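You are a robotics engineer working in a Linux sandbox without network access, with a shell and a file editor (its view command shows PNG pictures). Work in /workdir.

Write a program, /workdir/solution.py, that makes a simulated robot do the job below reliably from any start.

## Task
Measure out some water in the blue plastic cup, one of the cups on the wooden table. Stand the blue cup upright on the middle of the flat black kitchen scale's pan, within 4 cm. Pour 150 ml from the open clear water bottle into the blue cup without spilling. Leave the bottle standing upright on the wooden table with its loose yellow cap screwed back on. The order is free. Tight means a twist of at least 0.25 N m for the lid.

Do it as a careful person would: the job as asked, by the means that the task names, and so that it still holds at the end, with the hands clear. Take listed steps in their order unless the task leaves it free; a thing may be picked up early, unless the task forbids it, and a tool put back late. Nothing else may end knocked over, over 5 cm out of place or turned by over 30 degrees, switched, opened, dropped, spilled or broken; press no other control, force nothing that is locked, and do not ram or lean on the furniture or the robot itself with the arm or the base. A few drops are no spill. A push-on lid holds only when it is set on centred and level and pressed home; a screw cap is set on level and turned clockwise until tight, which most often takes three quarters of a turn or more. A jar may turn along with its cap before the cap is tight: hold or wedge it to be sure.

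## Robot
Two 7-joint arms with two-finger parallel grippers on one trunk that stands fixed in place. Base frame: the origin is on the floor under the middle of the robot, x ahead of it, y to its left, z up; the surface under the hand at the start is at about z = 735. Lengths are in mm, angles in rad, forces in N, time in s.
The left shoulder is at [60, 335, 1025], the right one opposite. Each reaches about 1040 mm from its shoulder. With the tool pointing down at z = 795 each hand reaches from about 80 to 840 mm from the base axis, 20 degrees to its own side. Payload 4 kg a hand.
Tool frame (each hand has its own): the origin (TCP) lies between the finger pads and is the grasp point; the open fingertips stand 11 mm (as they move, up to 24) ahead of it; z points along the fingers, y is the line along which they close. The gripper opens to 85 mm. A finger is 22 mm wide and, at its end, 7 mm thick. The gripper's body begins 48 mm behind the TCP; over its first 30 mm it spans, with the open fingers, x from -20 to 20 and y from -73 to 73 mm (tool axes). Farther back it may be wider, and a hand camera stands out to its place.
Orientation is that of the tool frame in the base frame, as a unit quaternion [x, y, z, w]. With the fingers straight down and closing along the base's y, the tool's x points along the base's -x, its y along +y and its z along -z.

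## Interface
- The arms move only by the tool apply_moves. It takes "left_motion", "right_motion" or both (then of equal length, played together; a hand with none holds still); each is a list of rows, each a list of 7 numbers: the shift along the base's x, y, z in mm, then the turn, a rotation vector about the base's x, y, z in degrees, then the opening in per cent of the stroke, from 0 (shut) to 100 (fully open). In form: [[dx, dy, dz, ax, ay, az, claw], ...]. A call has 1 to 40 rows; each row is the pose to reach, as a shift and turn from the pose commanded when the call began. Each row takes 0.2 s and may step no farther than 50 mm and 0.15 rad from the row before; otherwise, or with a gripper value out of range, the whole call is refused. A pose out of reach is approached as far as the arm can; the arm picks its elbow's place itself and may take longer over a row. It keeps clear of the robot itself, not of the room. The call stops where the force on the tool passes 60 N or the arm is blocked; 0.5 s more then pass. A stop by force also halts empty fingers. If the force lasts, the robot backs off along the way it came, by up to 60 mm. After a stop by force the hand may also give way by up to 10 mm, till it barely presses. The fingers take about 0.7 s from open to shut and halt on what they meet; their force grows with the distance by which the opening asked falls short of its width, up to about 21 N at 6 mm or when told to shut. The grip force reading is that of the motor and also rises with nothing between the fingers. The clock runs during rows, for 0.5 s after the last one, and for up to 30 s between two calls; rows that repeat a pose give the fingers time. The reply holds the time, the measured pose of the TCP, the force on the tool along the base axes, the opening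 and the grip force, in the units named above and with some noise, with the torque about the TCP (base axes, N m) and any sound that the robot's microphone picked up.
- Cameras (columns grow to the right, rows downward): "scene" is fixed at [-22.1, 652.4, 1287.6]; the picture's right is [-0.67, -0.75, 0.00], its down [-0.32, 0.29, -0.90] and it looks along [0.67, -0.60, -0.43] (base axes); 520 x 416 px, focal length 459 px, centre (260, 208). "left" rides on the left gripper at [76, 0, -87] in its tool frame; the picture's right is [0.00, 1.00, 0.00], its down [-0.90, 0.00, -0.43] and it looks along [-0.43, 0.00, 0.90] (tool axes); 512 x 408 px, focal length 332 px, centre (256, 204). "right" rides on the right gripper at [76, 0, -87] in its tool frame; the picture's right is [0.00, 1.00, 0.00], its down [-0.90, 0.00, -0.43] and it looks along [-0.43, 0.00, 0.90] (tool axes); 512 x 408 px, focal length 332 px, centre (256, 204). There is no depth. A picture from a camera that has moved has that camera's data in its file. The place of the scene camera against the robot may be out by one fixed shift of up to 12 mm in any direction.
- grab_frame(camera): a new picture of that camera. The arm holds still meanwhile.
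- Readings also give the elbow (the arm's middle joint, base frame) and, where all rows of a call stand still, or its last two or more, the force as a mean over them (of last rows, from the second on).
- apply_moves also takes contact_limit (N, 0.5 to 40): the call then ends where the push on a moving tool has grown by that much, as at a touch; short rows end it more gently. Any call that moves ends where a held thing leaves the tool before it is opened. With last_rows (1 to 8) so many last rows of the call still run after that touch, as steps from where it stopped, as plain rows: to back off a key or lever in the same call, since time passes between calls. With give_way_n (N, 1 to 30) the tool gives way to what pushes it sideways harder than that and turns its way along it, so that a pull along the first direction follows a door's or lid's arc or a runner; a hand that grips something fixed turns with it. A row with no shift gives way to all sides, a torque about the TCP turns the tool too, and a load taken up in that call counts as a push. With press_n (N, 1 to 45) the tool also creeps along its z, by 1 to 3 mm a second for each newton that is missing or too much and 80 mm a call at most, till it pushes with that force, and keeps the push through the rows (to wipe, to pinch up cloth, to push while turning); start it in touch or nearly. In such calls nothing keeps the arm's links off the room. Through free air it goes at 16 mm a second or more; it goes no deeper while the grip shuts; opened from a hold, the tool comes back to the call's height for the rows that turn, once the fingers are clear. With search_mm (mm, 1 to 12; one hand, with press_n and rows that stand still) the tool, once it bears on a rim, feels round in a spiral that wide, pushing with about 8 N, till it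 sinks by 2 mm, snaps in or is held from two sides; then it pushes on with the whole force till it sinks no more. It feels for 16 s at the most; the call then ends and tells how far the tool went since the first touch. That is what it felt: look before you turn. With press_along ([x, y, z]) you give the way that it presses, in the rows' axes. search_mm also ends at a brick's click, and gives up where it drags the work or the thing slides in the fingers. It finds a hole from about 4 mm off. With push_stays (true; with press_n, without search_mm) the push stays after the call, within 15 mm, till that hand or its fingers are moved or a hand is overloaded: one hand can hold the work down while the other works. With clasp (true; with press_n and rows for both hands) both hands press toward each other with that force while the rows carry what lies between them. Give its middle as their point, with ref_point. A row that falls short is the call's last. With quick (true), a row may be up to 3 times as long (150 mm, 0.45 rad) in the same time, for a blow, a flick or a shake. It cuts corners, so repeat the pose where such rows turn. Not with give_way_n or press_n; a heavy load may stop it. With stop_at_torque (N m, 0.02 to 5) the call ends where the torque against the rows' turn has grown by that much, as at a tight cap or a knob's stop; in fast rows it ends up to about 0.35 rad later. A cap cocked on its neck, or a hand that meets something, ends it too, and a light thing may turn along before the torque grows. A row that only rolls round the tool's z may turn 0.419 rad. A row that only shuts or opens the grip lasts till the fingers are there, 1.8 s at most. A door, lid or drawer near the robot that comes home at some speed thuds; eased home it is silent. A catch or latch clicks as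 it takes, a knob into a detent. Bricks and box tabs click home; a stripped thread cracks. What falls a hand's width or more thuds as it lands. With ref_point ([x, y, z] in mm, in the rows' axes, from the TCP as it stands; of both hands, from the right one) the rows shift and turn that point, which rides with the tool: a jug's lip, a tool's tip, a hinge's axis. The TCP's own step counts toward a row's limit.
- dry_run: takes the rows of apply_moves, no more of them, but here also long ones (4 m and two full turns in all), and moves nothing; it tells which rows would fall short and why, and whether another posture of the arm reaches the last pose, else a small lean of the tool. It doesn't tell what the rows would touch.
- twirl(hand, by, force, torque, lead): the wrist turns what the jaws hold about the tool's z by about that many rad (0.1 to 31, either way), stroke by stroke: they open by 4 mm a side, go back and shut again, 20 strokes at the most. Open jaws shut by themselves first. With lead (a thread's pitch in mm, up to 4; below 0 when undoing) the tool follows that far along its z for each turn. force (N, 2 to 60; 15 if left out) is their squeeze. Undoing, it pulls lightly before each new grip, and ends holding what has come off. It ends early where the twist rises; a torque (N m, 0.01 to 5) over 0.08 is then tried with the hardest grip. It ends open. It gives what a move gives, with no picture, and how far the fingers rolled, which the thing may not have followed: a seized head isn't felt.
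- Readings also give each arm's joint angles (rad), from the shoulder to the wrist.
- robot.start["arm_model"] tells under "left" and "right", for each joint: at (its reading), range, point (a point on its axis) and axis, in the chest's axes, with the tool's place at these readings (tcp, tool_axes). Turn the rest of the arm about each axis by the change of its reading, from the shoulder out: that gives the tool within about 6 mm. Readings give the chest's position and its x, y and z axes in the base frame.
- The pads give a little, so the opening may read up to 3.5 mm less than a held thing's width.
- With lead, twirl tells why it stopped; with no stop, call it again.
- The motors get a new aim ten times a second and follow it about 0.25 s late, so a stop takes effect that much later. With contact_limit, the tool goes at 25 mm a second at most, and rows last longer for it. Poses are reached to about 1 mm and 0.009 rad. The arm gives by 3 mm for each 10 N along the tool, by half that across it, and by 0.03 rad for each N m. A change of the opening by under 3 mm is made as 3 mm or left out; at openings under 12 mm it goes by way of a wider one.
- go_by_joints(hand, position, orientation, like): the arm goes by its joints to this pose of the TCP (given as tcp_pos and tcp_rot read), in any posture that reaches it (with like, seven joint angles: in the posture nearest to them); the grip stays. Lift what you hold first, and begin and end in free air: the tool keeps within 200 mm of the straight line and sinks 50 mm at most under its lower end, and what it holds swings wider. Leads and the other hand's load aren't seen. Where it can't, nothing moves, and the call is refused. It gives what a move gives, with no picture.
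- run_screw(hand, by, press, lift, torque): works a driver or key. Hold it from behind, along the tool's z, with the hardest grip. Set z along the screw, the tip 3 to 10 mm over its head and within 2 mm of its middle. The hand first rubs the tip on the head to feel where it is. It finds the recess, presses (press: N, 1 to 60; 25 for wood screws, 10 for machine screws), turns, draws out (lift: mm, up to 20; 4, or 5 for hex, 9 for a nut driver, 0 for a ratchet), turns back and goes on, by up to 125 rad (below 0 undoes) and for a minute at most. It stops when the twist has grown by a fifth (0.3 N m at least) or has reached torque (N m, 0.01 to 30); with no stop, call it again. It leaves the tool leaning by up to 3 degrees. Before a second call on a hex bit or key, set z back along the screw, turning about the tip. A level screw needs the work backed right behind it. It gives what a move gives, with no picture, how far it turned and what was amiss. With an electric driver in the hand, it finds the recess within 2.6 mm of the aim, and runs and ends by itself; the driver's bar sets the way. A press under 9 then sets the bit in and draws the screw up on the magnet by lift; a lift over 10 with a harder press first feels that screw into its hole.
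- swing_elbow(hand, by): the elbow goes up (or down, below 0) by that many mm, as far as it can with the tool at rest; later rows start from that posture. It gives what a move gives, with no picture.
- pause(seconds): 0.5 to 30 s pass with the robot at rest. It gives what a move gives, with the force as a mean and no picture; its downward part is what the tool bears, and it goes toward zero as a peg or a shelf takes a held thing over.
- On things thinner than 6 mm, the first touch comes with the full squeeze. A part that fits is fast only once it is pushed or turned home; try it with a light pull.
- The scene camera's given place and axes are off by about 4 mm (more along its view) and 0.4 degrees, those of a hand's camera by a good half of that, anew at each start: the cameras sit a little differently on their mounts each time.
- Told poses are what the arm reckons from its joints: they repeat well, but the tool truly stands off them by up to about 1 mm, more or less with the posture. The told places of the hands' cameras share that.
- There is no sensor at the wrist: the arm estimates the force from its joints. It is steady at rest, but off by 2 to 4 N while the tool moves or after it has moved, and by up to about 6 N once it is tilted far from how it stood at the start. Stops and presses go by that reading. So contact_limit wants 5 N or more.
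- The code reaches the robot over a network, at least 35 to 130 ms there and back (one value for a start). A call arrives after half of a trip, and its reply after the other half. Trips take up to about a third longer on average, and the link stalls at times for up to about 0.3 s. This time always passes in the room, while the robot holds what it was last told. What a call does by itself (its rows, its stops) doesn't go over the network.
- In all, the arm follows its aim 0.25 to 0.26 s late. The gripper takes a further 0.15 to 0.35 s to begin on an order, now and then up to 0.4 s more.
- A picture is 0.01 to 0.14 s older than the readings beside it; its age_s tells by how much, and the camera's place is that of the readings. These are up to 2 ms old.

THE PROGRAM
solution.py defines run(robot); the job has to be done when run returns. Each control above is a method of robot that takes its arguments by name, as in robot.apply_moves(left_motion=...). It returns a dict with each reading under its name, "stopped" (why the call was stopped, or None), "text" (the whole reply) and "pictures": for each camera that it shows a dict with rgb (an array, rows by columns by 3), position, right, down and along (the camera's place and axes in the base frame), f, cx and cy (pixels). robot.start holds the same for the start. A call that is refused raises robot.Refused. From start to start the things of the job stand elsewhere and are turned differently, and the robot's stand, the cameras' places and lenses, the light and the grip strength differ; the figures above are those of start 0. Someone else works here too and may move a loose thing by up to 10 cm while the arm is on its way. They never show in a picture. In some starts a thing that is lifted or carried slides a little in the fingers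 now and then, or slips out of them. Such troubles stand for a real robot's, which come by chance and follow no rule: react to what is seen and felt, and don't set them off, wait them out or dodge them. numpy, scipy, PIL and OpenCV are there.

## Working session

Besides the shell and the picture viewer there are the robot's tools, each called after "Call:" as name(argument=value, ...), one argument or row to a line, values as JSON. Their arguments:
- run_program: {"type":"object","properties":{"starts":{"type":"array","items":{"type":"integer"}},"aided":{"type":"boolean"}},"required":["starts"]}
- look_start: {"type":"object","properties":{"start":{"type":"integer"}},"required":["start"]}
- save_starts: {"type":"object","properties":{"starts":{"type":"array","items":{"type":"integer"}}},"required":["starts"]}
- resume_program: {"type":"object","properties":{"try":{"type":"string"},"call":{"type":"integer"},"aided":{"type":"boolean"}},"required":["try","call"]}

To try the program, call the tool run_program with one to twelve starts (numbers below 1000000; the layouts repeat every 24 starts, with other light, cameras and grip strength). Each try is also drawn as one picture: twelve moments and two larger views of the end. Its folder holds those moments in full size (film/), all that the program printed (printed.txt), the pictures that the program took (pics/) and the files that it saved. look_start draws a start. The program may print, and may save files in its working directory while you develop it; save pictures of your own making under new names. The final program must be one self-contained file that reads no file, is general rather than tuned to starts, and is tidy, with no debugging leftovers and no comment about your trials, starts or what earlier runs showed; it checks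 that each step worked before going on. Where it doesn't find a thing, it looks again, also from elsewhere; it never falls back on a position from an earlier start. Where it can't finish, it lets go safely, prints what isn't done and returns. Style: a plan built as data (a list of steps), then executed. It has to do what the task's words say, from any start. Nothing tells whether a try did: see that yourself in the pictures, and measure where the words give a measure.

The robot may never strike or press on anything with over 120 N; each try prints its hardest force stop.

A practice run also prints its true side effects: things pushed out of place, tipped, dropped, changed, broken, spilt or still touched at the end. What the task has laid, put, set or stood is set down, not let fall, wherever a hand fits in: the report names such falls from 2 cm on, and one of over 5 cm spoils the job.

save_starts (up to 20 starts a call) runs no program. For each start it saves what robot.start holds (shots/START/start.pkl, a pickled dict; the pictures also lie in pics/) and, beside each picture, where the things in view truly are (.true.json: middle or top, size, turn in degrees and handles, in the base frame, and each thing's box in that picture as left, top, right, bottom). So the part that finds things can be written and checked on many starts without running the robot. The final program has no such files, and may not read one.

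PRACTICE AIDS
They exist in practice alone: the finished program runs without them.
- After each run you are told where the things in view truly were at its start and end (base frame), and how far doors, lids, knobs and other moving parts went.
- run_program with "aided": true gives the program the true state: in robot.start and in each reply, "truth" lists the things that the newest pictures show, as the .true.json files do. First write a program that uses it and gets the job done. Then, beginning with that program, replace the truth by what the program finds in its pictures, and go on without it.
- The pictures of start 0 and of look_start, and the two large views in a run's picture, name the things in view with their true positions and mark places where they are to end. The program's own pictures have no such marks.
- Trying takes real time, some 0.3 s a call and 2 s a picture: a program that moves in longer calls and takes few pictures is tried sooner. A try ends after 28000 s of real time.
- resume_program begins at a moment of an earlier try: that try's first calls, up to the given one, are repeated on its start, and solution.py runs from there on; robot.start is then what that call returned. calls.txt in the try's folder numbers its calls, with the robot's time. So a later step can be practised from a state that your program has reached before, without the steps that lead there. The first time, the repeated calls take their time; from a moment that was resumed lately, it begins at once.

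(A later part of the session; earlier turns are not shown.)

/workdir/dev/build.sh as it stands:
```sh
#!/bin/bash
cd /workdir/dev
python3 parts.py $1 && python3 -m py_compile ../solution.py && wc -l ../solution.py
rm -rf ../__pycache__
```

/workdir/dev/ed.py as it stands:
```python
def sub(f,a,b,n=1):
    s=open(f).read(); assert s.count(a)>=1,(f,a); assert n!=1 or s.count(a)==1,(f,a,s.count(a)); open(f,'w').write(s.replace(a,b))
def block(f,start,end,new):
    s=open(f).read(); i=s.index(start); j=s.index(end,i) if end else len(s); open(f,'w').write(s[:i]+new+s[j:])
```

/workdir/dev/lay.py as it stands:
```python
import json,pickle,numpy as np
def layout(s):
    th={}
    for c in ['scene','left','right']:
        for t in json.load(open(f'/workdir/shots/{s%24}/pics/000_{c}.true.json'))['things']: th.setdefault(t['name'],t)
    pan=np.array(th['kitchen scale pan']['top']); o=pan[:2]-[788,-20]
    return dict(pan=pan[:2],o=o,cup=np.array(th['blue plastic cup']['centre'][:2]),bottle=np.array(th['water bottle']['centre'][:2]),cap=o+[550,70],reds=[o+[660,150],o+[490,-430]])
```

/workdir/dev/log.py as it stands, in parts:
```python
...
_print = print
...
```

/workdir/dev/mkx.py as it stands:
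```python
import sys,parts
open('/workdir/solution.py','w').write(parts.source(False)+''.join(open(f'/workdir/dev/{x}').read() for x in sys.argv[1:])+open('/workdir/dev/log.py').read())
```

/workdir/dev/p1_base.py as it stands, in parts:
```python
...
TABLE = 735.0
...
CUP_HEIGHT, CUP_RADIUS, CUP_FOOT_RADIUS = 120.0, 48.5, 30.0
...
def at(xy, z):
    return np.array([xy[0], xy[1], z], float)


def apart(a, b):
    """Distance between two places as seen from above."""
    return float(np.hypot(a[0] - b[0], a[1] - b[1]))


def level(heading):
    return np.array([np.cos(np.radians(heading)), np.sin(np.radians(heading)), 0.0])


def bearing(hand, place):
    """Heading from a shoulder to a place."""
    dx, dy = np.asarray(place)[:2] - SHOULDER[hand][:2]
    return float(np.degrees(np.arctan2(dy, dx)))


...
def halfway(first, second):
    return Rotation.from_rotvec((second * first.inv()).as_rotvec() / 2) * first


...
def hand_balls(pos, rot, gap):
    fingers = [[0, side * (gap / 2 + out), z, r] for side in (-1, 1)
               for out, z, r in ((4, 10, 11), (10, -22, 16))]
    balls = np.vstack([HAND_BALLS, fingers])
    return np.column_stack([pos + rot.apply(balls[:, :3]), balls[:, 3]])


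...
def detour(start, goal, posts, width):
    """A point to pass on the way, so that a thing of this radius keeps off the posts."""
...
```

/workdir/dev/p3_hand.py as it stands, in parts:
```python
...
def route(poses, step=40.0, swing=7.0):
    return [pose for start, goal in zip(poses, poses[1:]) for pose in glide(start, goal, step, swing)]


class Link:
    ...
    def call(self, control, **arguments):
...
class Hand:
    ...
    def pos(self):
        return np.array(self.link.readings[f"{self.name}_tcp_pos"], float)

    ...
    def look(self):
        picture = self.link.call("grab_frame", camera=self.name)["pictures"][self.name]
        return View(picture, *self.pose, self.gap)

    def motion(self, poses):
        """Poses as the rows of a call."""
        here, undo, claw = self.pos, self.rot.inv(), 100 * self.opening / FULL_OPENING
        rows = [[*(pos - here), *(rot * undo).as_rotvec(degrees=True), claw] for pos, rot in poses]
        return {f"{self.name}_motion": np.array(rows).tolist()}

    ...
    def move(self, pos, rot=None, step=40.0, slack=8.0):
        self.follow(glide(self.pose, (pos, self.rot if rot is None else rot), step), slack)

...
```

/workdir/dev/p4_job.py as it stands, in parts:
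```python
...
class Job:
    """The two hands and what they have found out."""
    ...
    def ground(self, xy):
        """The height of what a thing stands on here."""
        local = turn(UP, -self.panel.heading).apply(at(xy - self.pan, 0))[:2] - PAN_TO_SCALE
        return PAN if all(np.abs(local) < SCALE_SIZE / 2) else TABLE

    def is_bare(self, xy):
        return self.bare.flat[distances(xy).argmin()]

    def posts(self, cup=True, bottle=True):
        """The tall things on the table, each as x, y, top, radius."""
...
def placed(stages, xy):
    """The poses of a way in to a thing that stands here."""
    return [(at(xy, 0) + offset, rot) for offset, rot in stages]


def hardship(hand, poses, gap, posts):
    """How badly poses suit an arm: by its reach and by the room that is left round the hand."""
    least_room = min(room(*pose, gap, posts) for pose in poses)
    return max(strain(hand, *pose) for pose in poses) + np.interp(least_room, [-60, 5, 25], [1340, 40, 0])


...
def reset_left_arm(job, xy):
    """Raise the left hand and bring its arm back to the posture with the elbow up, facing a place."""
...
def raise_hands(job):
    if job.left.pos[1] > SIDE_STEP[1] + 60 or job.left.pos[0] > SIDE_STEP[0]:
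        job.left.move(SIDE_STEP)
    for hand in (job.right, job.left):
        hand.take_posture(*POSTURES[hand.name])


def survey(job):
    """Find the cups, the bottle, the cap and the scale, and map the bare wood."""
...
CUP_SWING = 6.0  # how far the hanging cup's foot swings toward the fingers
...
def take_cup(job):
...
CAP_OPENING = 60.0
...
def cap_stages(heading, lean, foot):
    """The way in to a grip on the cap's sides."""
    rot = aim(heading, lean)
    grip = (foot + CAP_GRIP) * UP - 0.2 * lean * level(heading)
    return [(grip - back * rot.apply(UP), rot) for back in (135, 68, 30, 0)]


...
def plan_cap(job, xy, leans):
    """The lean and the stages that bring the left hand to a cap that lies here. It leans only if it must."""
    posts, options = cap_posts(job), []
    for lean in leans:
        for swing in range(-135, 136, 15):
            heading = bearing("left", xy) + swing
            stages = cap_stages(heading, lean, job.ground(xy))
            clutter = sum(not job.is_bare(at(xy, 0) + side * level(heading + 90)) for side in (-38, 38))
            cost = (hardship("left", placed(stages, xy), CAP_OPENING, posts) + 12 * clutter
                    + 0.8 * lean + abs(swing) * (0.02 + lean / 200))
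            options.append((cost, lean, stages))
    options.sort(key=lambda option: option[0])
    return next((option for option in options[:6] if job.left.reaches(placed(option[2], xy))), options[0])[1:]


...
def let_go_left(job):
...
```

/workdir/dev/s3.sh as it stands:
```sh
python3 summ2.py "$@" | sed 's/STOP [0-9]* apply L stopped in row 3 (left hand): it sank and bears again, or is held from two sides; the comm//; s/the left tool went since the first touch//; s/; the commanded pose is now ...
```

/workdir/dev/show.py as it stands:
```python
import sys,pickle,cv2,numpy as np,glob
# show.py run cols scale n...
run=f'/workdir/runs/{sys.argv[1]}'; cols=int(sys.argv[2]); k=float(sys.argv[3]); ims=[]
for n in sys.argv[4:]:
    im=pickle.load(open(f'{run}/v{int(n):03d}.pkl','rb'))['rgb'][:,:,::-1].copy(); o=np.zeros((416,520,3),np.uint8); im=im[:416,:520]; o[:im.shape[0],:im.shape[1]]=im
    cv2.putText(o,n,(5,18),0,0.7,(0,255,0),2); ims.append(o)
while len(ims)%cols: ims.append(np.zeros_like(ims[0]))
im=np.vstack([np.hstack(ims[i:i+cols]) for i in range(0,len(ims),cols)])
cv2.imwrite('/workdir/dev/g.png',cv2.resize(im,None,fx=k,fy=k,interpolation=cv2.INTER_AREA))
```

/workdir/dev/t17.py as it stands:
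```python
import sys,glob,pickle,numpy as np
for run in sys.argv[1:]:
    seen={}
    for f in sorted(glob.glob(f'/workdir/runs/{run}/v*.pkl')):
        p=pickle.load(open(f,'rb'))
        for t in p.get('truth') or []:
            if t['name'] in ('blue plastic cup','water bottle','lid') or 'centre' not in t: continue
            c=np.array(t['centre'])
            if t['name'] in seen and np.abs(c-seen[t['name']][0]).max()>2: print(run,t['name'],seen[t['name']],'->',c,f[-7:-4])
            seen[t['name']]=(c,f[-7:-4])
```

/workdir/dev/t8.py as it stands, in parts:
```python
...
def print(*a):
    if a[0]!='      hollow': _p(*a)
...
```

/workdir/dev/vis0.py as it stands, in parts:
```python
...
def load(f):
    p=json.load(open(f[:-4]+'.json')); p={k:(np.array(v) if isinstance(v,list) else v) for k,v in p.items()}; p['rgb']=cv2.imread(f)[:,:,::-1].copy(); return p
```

```bash
cd /workdir/dev; sed -n 10,56p ../runs/030_start74/log.txt | cut -c1-125; python3 show.py 030_start74 4 0.62 13 26 34 48
```

```text
9 apply L 11  t 228.6 [499.1, 119.6, 1125.0] gap 85.2 F [1.4, -0.7, -1.2] q [ 0.4  0.1 -0.1  1.7  0.1  0.9 -0.2] e [  84  326
10 look left 
11 dry every row is in reach
12 apply L 19  t 233.5 [568.2, 263.8, 836.9] gap 60.0 F [0.2, -1.0, 3.3] q [ 1.   1.   0.6  1.7  0.7  0.8 -2.3] e [ 260   43 
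13 look left  [water [520.0, -82.0, 841.0] 0] [lid [620.0, 370.0, 751.0] 90]
14 apply L 2  t 235.4 [568.1, 263.6, 837.0] gap 0.0 F [0.0, -1.0, 3.1] q [ 1.   1.   0.6  1.7  0.7  0.8 -2.3] e [ 260   43 12
15 apply L 6  t 237.2 [620.7, 329.0, 803.2] gap 0.0 F [-1.3, -1.8, 4.5] q [ 0.8  1.1  0.6  1.7  0.7  0.7 -2.2] e [ 315   61 1
16 apply L 12 {'contact_limit': 8} t 240.6 [614.4, 363.7, 779.9] gap 0.0 F [1.4, -3.9, 6.0] q [ 0.8  1.1  0.7  1.7  0.8  0.6 
17 apply L 8  t 242.8 [567.5, 265.2, 836.7] gap 0.0 F [-0.1, -0.7, 2.8] q [ 1.   1.   0.6  1.7  0.7  0.8 -2.3] e [ 259   42 1
Could not pick up the cap: it stood on its edge and had to be tipped over first
== pick up the cap
18 apply L 2  t 244.4 [567.7, 265.3, 836.4] gap 30.0 F [-0.6, -0.9, 3.9] q [ 1.   1.   0.6  1.7  0.7  0.8 -2.3] e [ 259   42 
19 apply L 12  t 247.3 [553.2, 235.2, 1027.3] gap 30.0 F [-1.4, -1.4, 3.7] q [ 1.   0.6  0.6  1.6  0.7  1.2 -2. ] e [ 191  11
20 apply L 17  t 251.5 [553.5, 236.2, 1124.7] gap 85.2 F [-0.8, 1.5, -1.0] q [ 0.7 -0.   0.6  1.9  0.   0.6  0. ] e [  62  33
21 go_by L 0  t 254.5 [639.5, 374.1, 1125.4] gap 85.2 F [-0.4, -0.4, 0.4] q [-0.1  0.5  0.   1.  -0.   1.4  0. ] e [ 246  350
22 apply L 2  t 255.5 [626.9, 372.8, 1123.9] gap 85.2 F [0.4, -0.6, -1.2] q [-0.1  0.4  0.   1.2 -0.   1.2  0. ] e [ 208  346
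23 look left  [water [520.0, -82.0, 842.0] 0]
24 dry every row is in reach
25 apply L 24  t 262.0 [567.4, 272.9, 837.9] gap 60.0 F [-2.0, -1.6, 3.3] q [ 1.   0.9  0.6  2.   1.2  0.6 -2.6] e [ 243   58
26 look left  [lid [649.0, 366.0, 741.0] 180]
27 apply L 1  t 262.8 [566.2, 272.5, 837.9] gap 60.0 F [-1.8, -1.5, 2.6] q [ 1.   0.9  0.6  2.   1.2  0.6 -2.6] e [ 242   58 
28 look left 
29 apply L 5  t 264.6 [605.6, 317.4, 798.9] gap 60.0 F [-2.1, -1.6, 3.7] q [ 0.9  1.   0.6  1.9  1.3  0.4 -2.7] e [ 285   45 
30 look left 
31 apply L 3  t 266.2 [626.5, 341.0, 776.7] gap 60.0 F [-1.1, -1.3, 3.7] q [ 0.9  1.1  0.7  1.9  1.4  0.3 -2.8] e [ 308   45 
32 look left 
33 apply L 2  t 267.4 [643.3, 357.7, 760.1] gap 60.0 F [-2.0, -0.2, 3.9] q [ 0.8  1.2  0.7  1.9  1.5  0.3 -2.9] e [ 326   47 
34 look left 
35 apply L 2  t 269.2 [642.7, 357.2, 760.3] gap 30.7 F [-1.0, -1.0, 3.7] q [ 0.8  1.2  0.7  1.9  1.5  0.3 -2.9] e [ 324   44 
36 apply L 5  t 270.8 [609.3, 321.4, 804.7] gap 30.7 F [1.0, -0.1, 3.7] q [ 0.9  1.   0.7  1.9  1.3  0.4 -2.7] e [ 285   49 1
37 dry every row is in reach
38 apply L 13  t 274.1 [371.8, 106.6, 837.2] gap 30.7 F [-1.6, 0.4, 1.6] q [ 1.5  0.8  0.3  2.   0.8  0.9 -2.7] e [  86   18 
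39 apply L 8  t 276.3 [437.0, 163.5, 776.9] gap 30.7 F [-1.4, -1.2, 2.1] q [ 1.4  1.   0.5  2.1  1.1  0.6 -2.8] e [ 131  -20 
40 apply L 2  t 277.3 [457.3, 178.1, 770.9] gap 30.7 F [-0.9, -1.1, 4.7] q [ 1.4  1.   0.5  2.1  1.2  0.6 -2.9] e [ 144  -24 
41 apply L 3 {'contact_limit': 6} t 278.8 [457.1, 178.1, 763.4] gap 30.7 F [-0.9, 1.2, 5.0] q [ 1.4  1.1  0.5  2.1  1.2  0.5 
42 apply L 2  t 280.3 [456.9, 177.6, 763.3] gap 60.0 F [-1.0, 0.4, 3.3] q [ 1.4  1.1  0.5  2.1  1.1  0.6 -2.9] e [ 142  -29 1
43 apply L 8  t 282.5 [371.3, 106.5, 837.6] gap 60.0 F [-0.9, 0.2, 1.2] q [ 1.5  0.8  0.3  2.   0.8  0.9 -2.6] e [  83   19 1
Could not pick up the cap: it lay in a tight corner and had to be shifted first
== pick up the cap
44 apply L 12  t 285.5 [345.9, 85.9, 1026.4] gap 60.0 F [-1.5, -0.6, 1.8] q [ 1.6  0.4  0.3  1.9  0.7  1.4 -2.3] e [  63  151
45 apply L 18  t 289.6 [346.4, 86.1, 1125.1] gap 85.2 F [0.1, 1.0, -2.9] q [ 1.8 -0.5  0.6  2.1  0.7  0.9 -0.7] e [ 102  515 
46 go_by L 0  t 294.0 [528.9, 161.1, 1124.5] gap 85.2 F [-0.3, -1.3, 0.5] q [ 0.3  0.4  0.   1.1 -0.   1.5  0. ] e [ 211  281
47 apply L 2  t 295.0 [570.5, 146.0, 1125.2] gap 85.2 F [0.1, -1.5, -0.4] q [ 0.4  0.5  0.   0.9 -0.   1.6  0. ] e [ 253  265
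48 look left  [lid [465.0, 182.0, 741.0] 180]
49 dry every row is in reach
50 apply L 10  t 298.1 [462.0, 179.8, 895.3] gap 60.0 F [-1.6, -1.4, 1.3] q [ 0.3  0.5 -0.   1.8  0.   0.9  0. ] e [ 235  274
51 look left 
```

View /workdir/dev/g.png

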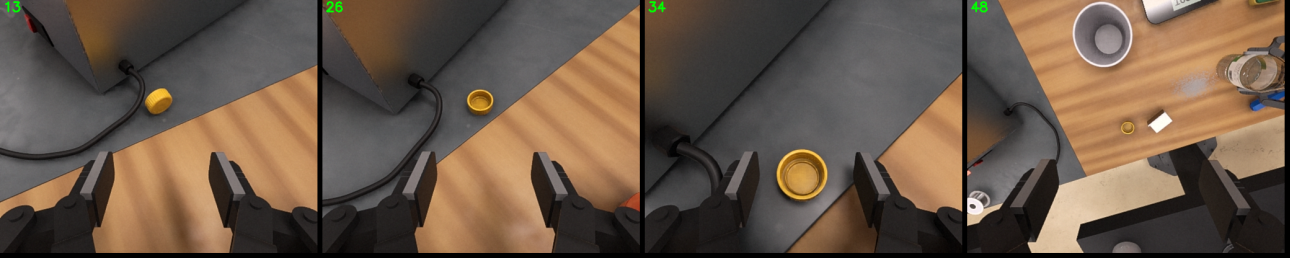

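```bash
cd /workdir/dev; python3 - <<'E'
from ed import *
sub('p4_job.py','''            heading = bearing("left", xy) + swing
            stages = cap_stages(heading, lean, job.ground(xy))
            clutter = sum(not job.is_bare(at(xy, 0) + side * level(heading + 90)) for side in (-38, 38))
            cost = (hardship("left", placed(stages, xy), CAP_OPENING, posts) + 12 * clutter
''','''            stages = cap_stages(bearing("left", xy) + swing, lean, job.ground(xy))
            balls = hand_balls(*placed(stages, xy)[-1], CAP_OPENING)
            clutter = sum(not job.is_bare(ball) for ball in balls if ball[2] - ball[3] < TABLE + 40)
            cost = (hardship("left", placed(stages, xy), CAP_OPENING, posts) + 6 * clutter
''')
from lay import layout
for s in range(24):
    L=layout(s); print(s,L['bottle'],L['cup'],L['pan'],end=' | ')
E
./build.sh dev
```

```text
0 [523.   6.] [861. 275.] [838. -20.] | 1 [542. 108.] [957. 177.] [788. -70.] | 2 [550. 154.] [765. 285.] [788. -20.] | 3 [480.  12.] [920. 172.] [788. -20.] | 4 [475. -64.] [772. 240.] [738. -20.] | 5 [454. -65.] [817. 175.] [738. -70.] | 6 [522. -87.] [760. 284.] [788. -20.] | 7 [442. -82.] [1007.   53.] [788. -70.] | 8 [435. -89.] [828. 160.] [788. -70.] | 9 [361. -69.] [809. 119.] [738. -70.] | 10 [ 554. -148.] [894. 174.] [788. -70.] | 11 [553. -59.] [786. 209.] [738. -70.] | 12 [ 602. -104.] [975. 256.] [838.  30.] | 13 [522. -92.] [874. 256.] [788. -20.] | 14 [432.  -1.] [953. 147.] [788. -20.] | 15 [597. -38.] [871. 164.] [788. -20.] | 16 [525. -52.] [797. 156.] [738. -70.] | 17 [378. -78.] [944. 153.] [738. -70.] | 18 [424. -51.] [935. 200.] [788. -70.] | 19 [ 486. -183.] [630. 282.] [738. -70.] | 20 [539.   3.] [659. 350.] [738.  30.] | 21 [590.  -8.] [700. 350.] [788.  30.] | 22 [ 545. -182.] [710.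 254.] [788. -70.] | 23 [ 489. -291.] [849. 274.] [738. -70.] | 1494 ../solution.py
```

Call:
run_program(
  starts=[82,95,91,94,84,89,103,92],
  aided=true,
)

```text
start 82: the program ran to its end; ended at 264 s after 245 calls; force stops 0; side effects: none; picture: runs/031_start82/film.png
truly, at the start (base frame, mm): blue plastic cup middle [894.0, 174.0, 795.0], turned -170.0 degrees; kitchen scale pan top [788.0, -70.0, 753.0], turned -90.0 degrees; water bottle middle [554.0, -148.0, 841.0], turned -45.0 degrees; wooden table extension top [714.0, -210.0, 735.0], turned -90.0 degrees; round file middle [434.0, -264.0, 747.0], turned -78.0 degrees; enable button middle [505.0, 524.0, 853.0], slid to -0.0 (shut 0.0, open 4.0); cup marked SCREWS middle [490.0, -480.0, 795.0], turned -90.0 degrees; sponge middle [670.0, -230.0, 751.0]; lid middle [550.0, 20.0, 741.0], turned -90.0 degrees; solder spool middle [398.0, 613.0, 750.0], turned -90.0 degrees
truly, at the end (base frame, mm): blue plastic cup middle [793.0, -75.0, 813.0], turned 159.0 degrees; water bottle middle [483.0, -110.0, 841.0], turned -30.0 degrees; wooden table extension top [714.0, -210.0, 735.0], turned -90.0 degrees; lid middle [483.0, -110.0, 945.0], turned 17.0 degrees; cup marked SPARE middle [660.0, 100.0, 795.0], turned -90.0 degrees; cup marked SCREWS middle [490.0, -480.0, 795.0], turned -90.0 degrees; kitchen scale tare button middle [684.0, -125.0, 754.0], slid to -0.0 (shut 0.0, open 2.0); kitchen scale middle [770.0, -70.0, 744.0], turned -90.0 degrees; round file middle [434.0, -264.0, 747.0], turned -78.0 degrees; circuit board middle [660.0, -400.0, 741.0], turned -90.0 degrees; sponge middle [670.0, -230.0, 751.0]; angle bracket middle [450.0, 60.0, 750.0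], turned -65.0 degrees
truly, parts that move: enable button slides from 0 (shut) to 4 (open) mm: -0 at the start, -0 to -0 on the way, -0 at the end; kitchen scale tare button slides from 0 (shut) to 2 (open) mm: -0 at the start, -0 to -0 on the way, -0 at the end; station power switch turns from -10 (shut) to 10 (open) degrees: -10 at the start, -10 to -10 on the way, -10 at the end; temperature dial turns from 0 (shut) to 270 (open) degrees: 0 at the start, 0 to 0 on the way, 0 at the end
The cap is on the bottle and the cup holds 149 g of water.

start 95: the program ran to its end; ended at 275 s after 252 calls; force stops 0; side effects: none; picture: runs/031_start95/film.png
truly, at the start (base frame, mm): blue plastic cup middle [849.0, 274.0, 795.0], turned 176.0 degrees; kitchen scale pan top [738.0, -70.0, 753.0], turned -90.0 degrees; water bottle middle [489.0, -291.0, 841.0], turned -115.0 degrees; wooden table extension top [664.0, -210.0, 735.0], turned -90.0 degrees; emergency stop button middle [525.0, 538.0, 1090.0], slid to 0.0 (shut 0.0, open 8.0); enable button middle [455.0, 524.0, 853.0], slid to -0.0 (shut 0.0, open 4.0); round file middle [384.0, -264.0, 747.0], turned -78.0 degrees; sponge middle [620.0, -230.0, 751.0]; kitchen scale tare button middle [634.0, -125.0, 754.0], slid to -0.0 (shut 0.0, open 2.0); lid middle [500.0, 20.0, 741.0], turned -90.0 degrees; drive cabinet middle [657.0, 513.0, 905.0], turned -73.0 degrees; cup marked SCREWS middle [440.0, -480.0, 795.0], turned -90.0 degrees; cabinet mains switch middle [460.0, 523.0, 762.0], turned to 10.0 degrees (shut -10.0, open 10.0); solder spool middle [348.0, 613.0, 750.0], turned -90.0 degrees; angle bracket middle [400.0, 60.0, 750.0], turned -65.0 degrees
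truly, at the end (base frame, mm): blue plastic cup middle [742.0, -72.0, 813.0], turned 138.0 degrees; kitchen scale pan top [738.0, -70.0, 753.0], turned -90.0 degrees; water bottle middle [475.0, -130.0, 841.0], turned -163.0 degrees; wooden table extension top [664.0, -210.0, 735.0], turned -90.0 degrees; lid middle [475.0, -130.0, 945.0], turned 14.0 degrees; cup marked SPARE middle [610.0, 100.0, 795.0], turned -90.0 degrees; cup marked SCREWS middle [440.0, -480.0, 795.0], turned -90.0 degrees; kitchen scale tare button middle [634.0, -125.0, 754.0], slid to -0.0 (shut 0.0, open 2.0); kitchen scale middle [720.0, -70.0, 744.0], turned -90.0 degrees; circuit board middle [610.0, -400.0, 741.0], turned -90.0 degrees; sponge middle [620.0, -230.0, 751.0]; round file middle [384.0, -264.0, 747.0], turned -78.0 degrees; soldering iron middle [753.0, -360.0, 784.0], turned -90.0 degrees
truly, parts that move: emergency stop button slides from 0 (shut) to 8 (open) mm: 0 at the start, 0 to 0 on the way, 0 at the end; enable button slides from 0 (shut) to 4 (open) mm: -0 at the start, -0 to -0 on the way, -0 at the end; kitchen scale tare button slides from 0 (shut) to 2 (open) mm: -0 at the start, -0 to -0 on the way, -0 at the end; cabinet mains switch turns from -10 (shut) to 10 (open) degrees: 10 at the start, 10 to 10 on the way, 10 at the end; station power switch turns from -10 (shut) to 10 (open) degrees: -10 at the start, -10 to -10 on the way, -10 at the end; temperature dial turns from 0 (shut) to 270 (open) degrees: 0 at the start, 0 to 0 on the way, 0 at the end
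The cap is on the bottle and the cup holds 150 g of water.

start 91: the program ran to its end; ended at 285 s after 256 calls; force stops 0; side effects: none; picture: runs/031_start91/film.png
truly, at the start (base frame, mm): blue plastic cup middle [630.0, 282.0, 795.0], turned -95.0 degrees; kitchen scale pan top [738.0, -70.0, 753.0], turned -90.0 degrees; water bottle middle [486.0, -183.0, 841.0], turned -12.0 degrees; wooden table extension top [664.0, -210.0, 735.0], turned -90.0 degrees; cup marked SPARE middle [610.0, 100.0, 795.0], turned -90.0 degrees; angle bracket middle [400.0, 60.0, 750.0], turned -65.0 degrees; lid middle [500.0, 20.0, 741.0], turned -90.0 degrees; round file middle [384.0, -264.0, 747.0], turned -78.0 degrees; kitchen scale tare button middle [634.0, -125.0, 754.0], slid to -0.0 (shut 0.0, open 2.0); sponge middle [620.0, -230.0, 751.0]; emergency stop button middle [525.0, 538.0, 1090.0], slid to 0.0 (shut 0.0, open 8.0); cup marked SCREWS middle [440.0, -480.0, 795.0], turned -90.0 degrees
truly, at the end (base frame, mm): blue plastic cup middle [741.0, -70.0, 813.0], turned -152.0 degrees; water bottle middle [477.0, -127.0, 841.0], turned -41.0 degrees; wooden table extension top [664.0, -210.0, 735.0], turned -90.0 degrees; lid middle [477.0, -127.0, 945.0], turned 138.0 degrees; cup marked SPARE middle [610.0, 100.0, 795.0], turned -90.0 degrees; cup marked SCREWS middle [440.0, -480.0, 795.0], turned -90.0 degrees; kitchen scale tare button middle [634.0, -125.0, 754.0], slid to -0.0 (shut 0.0, open 2.0); kitchen scale middle [720.0, -70.0, 744.0], turned -90.0 degrees; circuit board middle [610.0, -400.0, 741.0], turned -90.0 degrees; sponge middle [620.0, -230.0, 751.0]; round file middle [384.0, -264.0, 747.0], turned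 -78.0 degrees; soldering iron middle [753.0, -360.0, 784.0], turned -90.0 degrees; angle bracket middle [400.0, 60.0, 750.0], turned -65.0 degrees
truly, parts that move: kitchen scale tare button slides from 0 (shut) to 2 (open) mm: -0 at the start, -0 to -0 on the way, -0 at the end; emergency stop button slides from 0 (shut) to 8 (open) mm: 0 at the start, 0 to 0 on the way, 0 at the end; enable button slides from 0 (shut) to 4 (open) mm: -0 at the start, -0 to -0 on the way, -0 at the end; cabinet mains switch turns from -10 (shut) to 10 (open) degrees: 10 at the start, 10 to 10 on the way, 10 at the end; station power switch turns from -10 (shut) to 10 (open) degrees: -10 at the start, -10 to -10 on the way, -10 at the end; temperature dial turns from 0 (shut) to 270 (open) degrees: 0 at the start, 0 to 0 on the way, 0 at the end
The cap is on the bottle and the cup holds 150 g of water.

start 94: the program ran to its end; ended at 289 s after 245 calls; force stops 0; side effects: none; picture: runs/031_start94/film.png
truly, at the start (base frame, mm): blue plastic cup middle [710.0, 254.0, 795.0], turned 95.0 degrees; kitchen scale pan top [788.0, -70.0, 753.0], turned -90.0 degrees; water bottle middle [545.0, -182.0, 841.0], turned 122.0 degrees; wooden table extension top [714.0, -210.0, 735.0], turned -90.0 degrees; angle bracket middle [450.0, 60.0, 750.0], turned -65.0 degrees; cup marked SPARE middle [660.0, 100.0, 795.0], turned -90.0 degrees; lid middle [550.0, 20.0, 741.0], turned -90.0 degrees; emergency stop button middle [575.0, 538.0, 1090.0], slid to 0.0 (shut 0.0, open 8.0); round file middle [434.0, -264.0, 747.0], turned -78.0 degrees
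truly, at the end (base frame, mm): blue plastic cup middle [792.0, -73.0, 813.0], turned 26.0 degrees; kitchen scale pan top [788.0, -70.0, 753.0], turned -90.0 degrees; water bottle middle [485.0, -120.0, 841.0], turned 139.0 degrees; wooden table extension top [714.0, -210.0, 735.0], turned -90.0 degrees; lid middle [485.0, -120.0, 945.0], turned 15.0 degrees; cup marked SPARE middle [660.0, 100.0, 795.0], turned -90.0 degrees; cup marked SCREWS middle [490.0, -480.0, 795.0], turned -90.0 degrees; kitchen scale tare button middle [684.0, -125.0, 754.0], slid to -0.0 (shut 0.0, open 2.0); kitchen scale middle [770.0, -70.0, 744.0], turned -90.0 degrees; round file middle [434.0, -264.0, 747.0], turned -78.0 degrees; circuit board middle [660.0, -400.0, 741.0], turned -90.0 degrees; sponge middle [670.0, -230.0, 751.0]; angle bracket middle [450.0, 60.0, 750.0], turned -65.0 degrees
truly, parts that move: emergency stop button slides from 0 (shut) to 8 (open) mm: 0 at the start, 0 to 0 on the way, 0 at the end; kitchen scale tare button slides from 0 (shut) to 2 (open) mm: -0 at the start, -0 to -0 on the way, -0 at the end; enable button slides from 0 (shut) to 4 (open) mm: -0 at the start, -0 to -0 on the way, -0 at the end; cabinet mains switch turns from -10 (shut) to 10 (open) degrees: 10 at the start, 10 to 10 on the way, 10 at the end; station power switch turns from -10 (shut) to 10 (open) degrees: -10 at the start, -10 to -10 on the way, -10 at the end; temperature dial turns from 0 (shut) to 270 (open) degrees: 0 at the start, 0 to 0 on the way, 0 at the end
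The cap is on the bottle and the cup holds 149 g of water.

start 84: the program ran to its end; ended at 296 s after 265 calls; force stops 0; side effects: none; picture: runs/031_start84/film.png
truly, at the start (base frame, mm): blue plastic cup middle [975.0, 256.0, 795.0], turned 169.0 degrees; kitchen scale pan top [838.0, 30.0, 753.0], turned -90.0 degrees; water bottle middle [602.0, -104.0, 841.0], turned 116.0 degrees; wooden table extension top [764.0, -110.0, 735.0], turned -90.0 degrees; angle bracket middle [500.0, 160.0, 750.0], turned -65.0 degrees; round file middle [484.0, -164.0, 747.0], turned -78.0 degrees; lid middle [600.0, 120.0, 741.0], turned -90.0 degrees; cup marked SCREWS middle [540.0, -380.0, 795.0], turned -90.0 degrees; cup marked SPARE middle [710.0, 200.0, 795.0], turned -90.0 degrees
truly, at the end (base frame, mm): blue plastic cup middle [844.0, 29.0, 813.0], turned 139.0 degrees; water bottle middle [564.0, -29.0, 841.0], turned 129.0 degrees; wooden table extension top [764.0, -110.0, 735.0], turned -90.0 degrees; lid middle [564.0, -29.0, 945.0], turned 142.0 degrees; cup marked SCREWS middle [540.0, -380.0, 795.0], turned -90.0 degrees; cup marked SPARE middle [710.0, 200.0, 795.0], turned -90.0 degrees; kitchen scale tare button middle [734.0, -25.0, 754.0], slid to -0.0 (shut 0.0, open 2.0); kitchen scale middle [820.0, 30.0, 744.0], turned -90.0 degrees; sponge middle [720.0, -130.0, 751.0]; circuit board middle [710.0, -300.0, 741.0], turned -90.0 degrees; round file middle [484.0, -164.0, 747.0], turned -78.0 degrees; angle bracket middle [500.0, 160.0, 750.0], turned -65.0 degrees
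truly, parts that move: kitchen scale tare button slides from 0 (shut) to 2 (open) mm: -0 at the start, -0 to -0 on the way, -0 at the end; station power switch turns from -10 (shut) to 10 (open) degrees: -10 at the start, -10 to -10 on the way, -10 at the end; temperature dial turns from 0 (shut) to 270 (open) degrees: 0 at the start, 0 to 0 on the way, 0 at the end
Could not pick up the cap: stopped in row 7 (left hand): the held thing left the tool; the commanded pose is now the measured one
The cap is on the bottle and the cup holds 148 g of water.

start 89: the program ran to its end; ended at 287 s after 250 calls; force stops 0; side effects: none; picture: runs/031_start89/film.png
truly, at the start (base frame, mm): blue plastic cup middle [944.0, 153.0, 795.0], turned -89.0 degrees; kitchen scale pan top [738.0, -70.0, 753.0], turned -90.0 degrees; water bottle middle [378.0, -78.0, 841.0], turned -73.0 degrees; wooden table extension top [664.0, -210.0, 735.0], turned -90.0 degrees; cup marked SPARE middle [610.0, 100.0, 795.0], turned -90.0 degrees; angle bracket middle [400.0, 60.0, 750.0], turned -65.0 degrees; round file middle [384.0, -264.0, 747.0], turned -78.0 degrees; lid middle [500.0, 20.0, 741.0], turned -90.0 degrees
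truly, at the end (base frame, mm): blue plastic cup middle [737.0, -73.0, 813.0], turned -122.0 degrees; kitchen scale pan top [738.0, -70.0, 753.0], turned -90.0 degrees; water bottle middle [476.0, -128.0, 841.0], turned -94.0 degrees; wooden table extension top [664.0, -210.0, 735.0], turned -90.0 degrees; lid middle [476.0, -128.0, 945.0], turned 18.0 degrees; cup marked SPARE middle [610.0, 100.0, 795.0], turned -90.0 degrees; cup marked SCREWS middle [440.0, -480.0, 795.0], turned -90.0 degrees; kitchen scale tare button middle [634.0, -125.0, 754.0], slid to -0.0 (shut 0.0, open 2.0); kitchen scale middle [720.0, -70.0, 744.0], turned -90.0 degrees; circuit board middle [610.0, -400.0, 741.0], turned -90.0 degrees; sponge middle [620.0, -230.0, 751.0]; round file middle [384.0, -264.0, 747.0], turned -78.0 degrees; soldering iron middle [753.0, -360.0, 784.0], turned -90.0 degrees; angle bracket middle [400.0, 60.0, 750.0], turned -65.0 degrees
truly, parts that move: kitchen scale tare button slides from 0 (shut) to 2 (open) mm: -0 at the start, -0 to -0 on the way, -0 at the end; station power switch turns from -10 (shut) to 10 (open) degrees: -10 at the start, -10 to -10 on the way, -10 at the end; temperature dial turns from 0 (shut) to 270 (open) degrees: 0 at the start, 0 to 0 on the way, 0 at the end
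The cap is on the bottle and the cup holds 151 g of water.

start 103: the program ran to its end; ended at 259 s after 252 calls; force stops 0; side effects: none; picture: runs/031_start103/film.png
truly, at the start (base frame, mm): blue plastic cup middle [1007.0, 53.0, 795.0], turned 56.0 degrees; kitchen scale pan top [788.0, -70.0, 753.0], turned -90.0 degrees; water bottle middle [442.0, -82.0, 841.0], turned -156.0 degrees; wooden table extension top [714.0, -210.0, 735.0], turned -90.0 degrees; round file middle [434.0, -264.0, 747.0], turned -78.0 degrees; angle bracket middle [450.0, 60.0, 750.0], turned -65.0 degrees
truly, at the end (base frame, mm): blue plastic cup middle [794.0, -60.0, 813.0], turned 45.0 degrees; kitchen scale pan top [788.0, -70.0, 753.0], turned -90.0 degrees; water bottle middle [481.0, -118.0, 841.0], turned -160.0 degrees; wooden table extension top [714.0, -210.0, 735.0], turned -90.0 degrees; lid middle [481.0, -118.0, 945.0], turned 16.0 degrees; cup marked SPARE middle [660.0, 100.0, 795.0], turned -90.0 degrees; cup marked SCREWS middle [490.0, -480.0, 795.0], turned -90.0 degrees; kitchen scale tare button middle [684.0, -125.0, 754.0], slid to -0.0 (shut 0.0, open 2.0); kitchen scale middle [770.0, -70.0, 744.0], turned -90.0 degrees; round file middle [434.0, -264.0, 747.0], turned -78.0 degrees; circuit board middle [660.0, -400.0, 741.0], turned -90.0 degrees; sponge middle [670.0, -230.0, 751.0]; angle bracket middle [450.0, 60.0, 750.0], turned -65.0 degrees
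truly, parts that move: emergency stop button slides from 0 (shut) to 8 (open) mm: 0 at the start, 0 to 0 on the way, 0 at the end; kitchen scale tare button slides from 0 (shut) to 2 (open) mm: -0 at the start, -0 to -0 on the way, -0 at the end; station power switch turns from -10 (shut) to 10 (open) degrees: -10 at the start, -10 to -10 on the way, -10 at the end
The cap is on the bottle and the cup holds 148 g of water.

start 92: the program ran to its end; ended at 308 s after 242 calls; force stops 0; side effects: none; picture: runs/031_start92/film.png
truly, at the start (base frame, mm): blue plastic cup middle [659.0, 350.0, 795.0], turned -25.0 degrees; kitchen scale pan top [738.0, 30.0, 753.0], turned -90.0 degrees; water bottle middle [539.0, 3.0, 841.0], turned 155.0 degrees; wooden table extension top [664.0, -110.0, 735.0], turned -90.0 degrees; angle bracket middle [400.0, 160.0, 750.0], turned -65.0 degrees; round file middle [384.0, -164.0, 747.0], turned -78.0 degrees; cup marked SPARE middle [610.0, 200.0, 795.0], turned -90.0 degrees; lid middle [500.0, 120.0, 741.0], turned -90.0 degrees; emergency stop button middle [525.0, 638.0, 1090.0], slid to 0.0 (shut 0.0, open 8.0)
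truly, at the end (base frame, mm): blue plastic cup middle [740.0, 34.0, 813.0], turned -85.0 degrees; water bottle middle [570.0, -16.0, 841.0], turned 149.0 degrees; wooden table extension top [664.0, -110.0, 735.0], turned -90.0 degrees; lid middle [570.0, -16.0, 945.0], turned 22.0 degrees; cup marked SCREWS middle [440.0, -380.0, 795.0], turned -90.0 degrees; cup marked SPARE middle [610.0, 200.0, 795.0], turned -90.0 degrees; kitchen scale tare button middle [634.0, -25.0, 754.0], slid to -0.0 (shut 0.0, open 2.0); kitchen scale middle [720.0, 30.0, 744.0], turned -90.0 degrees; circuit board middle [610.0, -300.0, 741.0], turned -90.0 degrees; steel parts dish middle [600.0, -500.0, 757.0], turned -90.0 degrees; sponge middle [620.0, -130.0, 751.0]; soldering iron middle [753.0, -260.0, 784.0], turned -90.0 degrees
truly, parts that move: emergency stop button slides from 0 (shut) to 8 (open) mm: 0 at the start, 0 to 0 on the way, 0 at the end; kitchen scale tare button slides from 0 (shut) to 2 (open) mm: -0 at the start, -0 to -0 on the way, -0 at the end; enable button slides from 0 (shut) to 4 (open) mm: -0 at the start, -0 to -0 on the way, -0 at the end; cabinet mains switch turns from -10 (shut) to 10 (open) degrees: 10 at the start, 10 to 10 on the way, 10 at the end; station power switch turns from -10 (shut) to 10 (open) degrees: -10 at the start, -10 to -10 on the way, -10 at the end
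The cap is on the bottle and the cup holds 149 g of water.
```

```bash
cd /workdir/dev; bash s3.sh 031; python3 t17.py $(cd ../runs; ls -d 031_*); cat > x9.py <<'E'
def run(robot):
    job=Job(robot); left=job.left
    raise_hands(job); survey(job); home=job.cup.copy(); rng=np.random.default_rng(int(home[0]))
    def truth():
        o=robot.r.grab_frame(camera='left')
        for t in o['truth']:
            if 'blue' in t['name']: return t['centre'],t.get('tilt')
        return None,None
    for k in range(7):
        try:
            take_cup(job)
        except Trouble as e:
            _print('take failed',e); return
        (far, rot), (near, _), (down, _) = job.pan_stages
        height=left.pos[2]
        if apart(job.cup,job.pan)<170:
            left.move(at(home+left.pos[:2]-job.cup,height),step=25); job.cup=home
        place = at(job.pan, 0) - CUP_SWING * at(down, 0) / np.hypot(*down[:2])
        via = detour(job.cup, job.pan, job.posts(cup=False), CUP_RADIUS + 20)
        grip = (left.pos[:2] - job.cup + down[:2]) / 2
        poses=route([left.pose, (at(via + grip, height), halfway(left.rot, rot)), (at(place + down, height), rot)], step=25)
        rows=left.motion(poses)['left_motion']; cut=int(rng.integers(1,len(rows)-3))
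        for r in rows[cut:]: r[6]=35
        job.link.call('apply_moves',left_motion=rows[:cut+4]); left.opening=30; left.rest=None
        job.cup=left.pos[:2]-down[:2]
        let_go_left(job); reset_left_arm(job,job.cup)
        c,t=truth(); _print(cut,len(rows),c and (np.array(c[:2])-job.pan).round(),c and c[2],t)
        if t is None or t>40: left.look(); return
E
python3 mkx.py x9.py
```

```text
031_start103 pour ['148'] roll 4.503 z 964.3
031_start82 pour ['149'] SEARCH;  {'': [2.3, -1.3, -6.3]}; roll 4.503 z 964.3; SLIDE w [10.  2. 12.]
031_start84 pour ['148'] ; Could not pick up the cap: stopped in row 7 (left hand): the held thing left the tool; roll 4.52 z 964.6
031_start89 pour ['151'] roll 4.503 z 964.9
031_start91 pour ['150'] roll 4.52 z 965.2
031_start92 pour ['149'] roll 4.52 z 963.9
031_start94 pour ['149'] SEARCH;  {'': [-0.5, 0.1, -6.4]}; roll 4.52 z 964.1; SLIDE w [8. 2. 3.]
031_start95 pour ['150'] roll 4.52 z 964.2
```

Call:
run_program(
  starts=[0,1,2,19],
  aided=true,
)

```text
start 0: the program ran to its end; ended at 58 s after 32 calls; force stops 0; side effects: cup tipped; picture: runs/032_start0/film.png
truly, at the start (base frame, mm): blue plastic cup middle [861.0, 275.0, 795.0], turned 162.0 degrees; kitchen scale pan top [838.0, -20.0, 753.0], turned -90.0 degrees; water bottle middle [523.0, 6.0, 841.0], turned -110.0 degrees; wooden table extension top [764.0, -160.0, 735.0], turned -90.0 degrees; round file middle [484.0, -214.0, 747.0], turned -78.0 degrees; angle bracket middle [500.0, 110.0, 750.0], turned -65.0 degrees; lid middle [600.0, 70.0, 741.0], turned -90.0 degrees
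truly, at the end (base frame, mm): blue plastic cup middle [842.0, 171.0, 774.0], turned 171.0 degrees; kitchen scale pan top [838.0, -20.0, 753.0], turned -90.0 degrees; water bottle middle [523.0, 6.0, 841.0], turned -110.0 degrees; wooden table extension top [764.0, -160.0, 735.0], turned -90.0 degrees; cup marked SCREWS middle [540.0, -430.0, 795.0], turned -90.0 degrees; cup marked SPARE middle [710.0, 150.0, 795.0], turned -90.0 degrees; kitchen scale tare button middle [734.0, -75.0, 754.0], slid to -0.0 (shut 0.0, open 2.0); kitchen scale middle [820.0, -20.0, 744.0], turned -90.0 degrees; lid middle [600.0, 70.0, 741.0], turned -90.0 degrees; round file middle [484.0, -214.0, 747.0], turned -78.0 degrees; circuit board middle [710.0, -350.0, 741.0], turned -90.0 degrees; sponge middle [720.0, -180.0, 751.0]
truly, parts that move: kitchen scale tare button slides from 0 (shut) to 2 (open) mm: -0 at the start, -0 to -0 on the way, -0 at the end
12 18 [  7. 196.] 774.0 81

start 1: the program ran to its end; ended at 77 s after 51 calls; force stops 0; side effects: cup tipped; picture: runs/032_start1/film.png
truly, at the start (base frame, mm): blue plastic cup middle [957.0, 177.0, 795.0], turned 139.0 degrees; kitchen scale pan top [788.0, -70.0, 753.0], turned -90.0 degrees; water bottle middle [542.0, 108.0, 841.0], turned 132.0 degrees; wooden table extension top [714.0, -210.0, 735.0], turned -90.0 degrees; round file middle [434.0, -264.0, 747.0], turned -78.0 degrees; lid middle [550.0, 20.0, 741.0], turned -90.0 degrees; angle bracket middle [450.0, 60.0, 750.0], turned -65.0 degrees; enable button middle [505.0, 524.0, 853.0], slid to -0.0 (shut 0.0, open 4.0)
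truly, at the end (base frame, mm): blue plastic cup middle [909.0, 91.0, 774.0], turned 144.0 degrees; kitchen scale pan top [788.0, -70.0, 753.0], turned -90.0 degrees; water bottle middle [542.0, 108.0, 841.0], turned 132.0 degrees; wooden table extension top [714.0, -210.0, 735.0], turned -90.0 degrees; cup marked SPARE middle [660.0, 100.0, 795.0], turned -90.0 degrees; cup marked SCREWS middle [490.0, -480.0, 795.0], turned -90.0 degrees; kitchen scale middle [770.0, -70.0, 744.0], turned -90.0 degrees; round file middle [434.0, -264.0, 747.0], turned -78.0 degrees; circuit board middle [660.0, -400.0, 741.0], turned -90.0 degrees; kitchen scale tare button middle [684.0, -125.0, 754.0], slid to -0.0 (shut 0.0, open 2.0); sponge middle [670.0, -230.0, 751.0]; lid middle [550.0, 20.0, 741.0], turned -90.0 degrees
truly, parts that move: enable button slides from 0 (shut) to 4 (open) mm: -0 at the start, -0 to -0 on the way, -0 at the end; kitchen scale tare button slides from 0 (shut) to 2 (open) mm: -0 at the start, -0 to -0 on the way, -0 at the end
3 19 [148. 171.] 795.0 0
5 15 [124. 161.] 774.0 81

start 2: the program ran to its end; ended at 68 s after 38 calls; force stops 0; side effects: cup tipped; picture: runs/032_start2/film.png
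truly, at the start (base frame, mm): blue plastic cup middle [765.0, 285.0, 795.0], turned -127.0 degrees; kitchen scale pan top [788.0, -20.0, 753.0], turned -90.0 degrees; water bottle middle [550.0, 154.0, 841.0], turned 29.0 degrees; wooden table extension top [714.0, -160.0, 735.0], turned -90.0 degrees; round file middle [434.0, -214.0, 747.0], turned -78.0 degrees; emergency stop button middle [575.0, 588.0, 1090.0], slid to 0.0 (shut 0.0, open 8.0); lid middle [550.0, 70.0, 741.0], turned -90.0 degrees; sponge middle [670.0, -180.0, 751.0]; angle bracket middle [450.0, 110.0, 750.0], turned -65.0 degrees; kitchen scale tare button middle [684.0, -75.0, 754.0], slid to -0.0 (shut 0.0, open 2.0); cup marked SCREWS middle [490.0, -430.0, 795.0], turned -90.0 degrees; enable button middle [505.0, 574.0, 853.0], slid to -0.0 (shut 0.0, open 4.0); cup marked SPARE middle [660.0, 150.0, 795.0], turned -90.0 degrees
truly, at the end (base frame, mm): blue plastic cup middle [794.0, 169.0, 774.0], turned -178.0 degrees; kitchen scale pan top [788.0, -20.0, 753.0], turned -90.0 degrees; water bottle middle [550.0, 154.0, 841.0], turned 29.0 degrees; wooden table extension top [714.0, -160.0, 735.0], turned -90.0 degrees; cup marked SCREWS middle [490.0, -430.0, 795.0], turned -90.0 degrees; cup marked SPARE middle [660.0, 150.0, 795.0], turned -90.0 degrees; kitchen scale tare button middle [684.0, -75.0, 754.0], slid to -0.0 (shut 0.0, open 2.0); kitchen scale middle [770.0, -20.0, 744.0], turned -90.0 degrees; lid middle [550.0, 70.0, 741.0], turned -90.0 degrees; circuit board middle [660.0, -350.0, 741.0], turned -90.0 degrees; round file middle [434.0, -214.0, 747.0], turned -78.0 degrees; sponge middle [670.0, -180.0, 751.0]
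truly, parts that move: emergency stop button slides from 0 (shut) to 8 (open) mm: 0 at the start, 0 to 0 on the way, 0 at the end; kitchen scale tare button slides from 0 (shut) to 2 (open) mm: -0 at the start, -0 to -0 on the way, -0 at the end; enable button slides from 0 (shut) to 4 (open) mm: -0 at the start, -0 to -0 on the way, -0 at the end; cabinet mains switch turns from -10 (shut) to 10 (open) degrees: 10 at the start, 10 to 10 on the way, 10 at the end
13 19 [  5. 190.] 774.0 81

start 19: the program ran to its end; ended at 88 s after 57 calls; force stops 0; side effects: cup tipped; picture: runs/032_start19/film.png
truly, at the start (base frame, mm): blue plastic cup middle [630.0, 282.0, 795.0], turned -94.0 degrees; kitchen scale pan top [738.0, -70.0, 753.0], turned -90.0 degrees; water bottle middle [486.0, -183.0, 841.0], turned -12.0 degrees; wooden table extension top [664.0, -210.0, 735.0], turned -90.0 degrees; round file middle [384.0, -264.0, 747.0], turned -78.0 degrees; cup marked SCREWS middle [440.0, -480.0, 795.0], turned -90.0 degrees; sponge middle [620.0, -230.0, 751.0]; kitchen scale tare button middle [634.0, -125.0, 754.0], slid to -0.0 (shut 0.0, open 2.0); lid middle [500.0, 20.0, 741.0], turned -90.0 degrees; circuit board middle [610.0, -400.0, 741.0], turned -90.0 degrees; emergency stop button middle [525.0, 538.0, 1090.0], slid to 0.0 (shut 0.0, open 8.0); angle bracket middle [400.0, 60.0, 750.0], turned -65.0 degrees
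truly, at the end (base frame, mm): blue plastic cup middle [722.0, 89.0, 774.0], turned -165.0 degrees; kitchen scale pan top [738.0, -70.0, 753.0], turned -90.0 degrees; water bottle middle [486.0, -183.0, 841.0], turned -12.0 degrees; wooden table extension top [664.0, -210.0, 735.0], turned -90.0 degrees; cup marked SPARE middle [610.0, 100.0, 795.0], turned -90.0 degrees; cup marked SCREWS middle [440.0, -480.0, 795.0], turned -90.0 degrees; kitchen scale middle [720.0, -70.0, 744.0], turned -90.0 degrees; circuit board middle [610.0, -400.0, 741.0], turned -90.0 degrees; sponge middle [620.0, -230.0, 751.0]; kitchen scale tare button middle [634.0, -125.0, 754.0], slid to -0.0 (shut 0.0, open 2.0); lid middle [500.0, 20.0, 741.0], turned -90.0 degrees; round file middle [384.0, -264.0, 747.0], turned -78.0 degrees; soldering iron middle [753.0, -360.0, 784.0], turned -90.0 degrees
truly, parts that move: kitchen scale tare button slides from 0 (shut) to 2 (open) mm: -0 at the start, -0 to -0 on the way, -0 at the end; emergency stop button slides from 0 (shut) to 8 (open) mm: 0 at the start, 0 to 0 on the way, 0 at the end; enable button slides from 0 (shut) to 4 (open) mm: -0 at the start, -0 to -0 on the way, -0 at the end; cabinet mains switch turns from -10 (shut) to 10 (open) degrees: 10 at the start, 10 to 10 on the way, 10 at the end
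8 23 [-12. 212.] 795.0 0
4 13 [-12. 163.] 774.0 81
```

```bash
cd /workdir/dev; python3 - <<'E'
import glob,pickle,cv2,numpy as np
ims=[]
for r in (0,1,2,19):
    f=sorted(glob.glob(f'/workdir/runs/032_start{r}/v*.pkl'))[-1]; p=pickle.load(open(f,'rb')); print(f,[t for t in p['truth'] if 'blue' in t['name']])
    ims.append(cv2.resize(p['rgb'][:,:,::-1],(400,320)))
cv2.imwrite('g.png',np.vstack([np.hstack(ims[:2]),np.hstack(ims[2:])]))
E
tail -3 ../runs/032_start{0,1,2,19}/calls.txt
```

```text
/workdir/runs/032_start0/v031.pkl [{'name': 'blue plastic cup', 'centre': [842.0, 171.0, 774.0], 'size': [99.0, 97.0, 120.0], 'yaw': 171.0, 'tilt': 81, 'foot_top_z': [696.0, 852.0]}]
/workdir/runs/032_start1/v049.pkl [{'name': 'blue plastic cup', 'centre': [909.0, 91.0, 774.0], 'size': [99.0, 97.0, 120.0], 'yaw': 144.0, 'tilt': 81, 'foot_top_z': [696.0, 852.0]}]
/workdir/runs/032_start2/v037.pkl [{'name': 'blue plastic cup', 'centre': [794.0, 169.0, 774.0], 'size': [99.0, 97.0, 120.0], 'yaw': -178.0, 'tilt': 81, 'foot_top_z': [710.0, 839.0]}]
/workdir/runs/032_start19/v055.pkl [{'name': 'blue plastic cup', 'centre': [722.0, 89.0, 774.0], 'size': [99.0, 97.0, 120.0], 'yaw': -165.0, 'tilt': 81, 'foot_top_z': [697.0, 851.0]}]tail: option used in invalid context -- 3
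```

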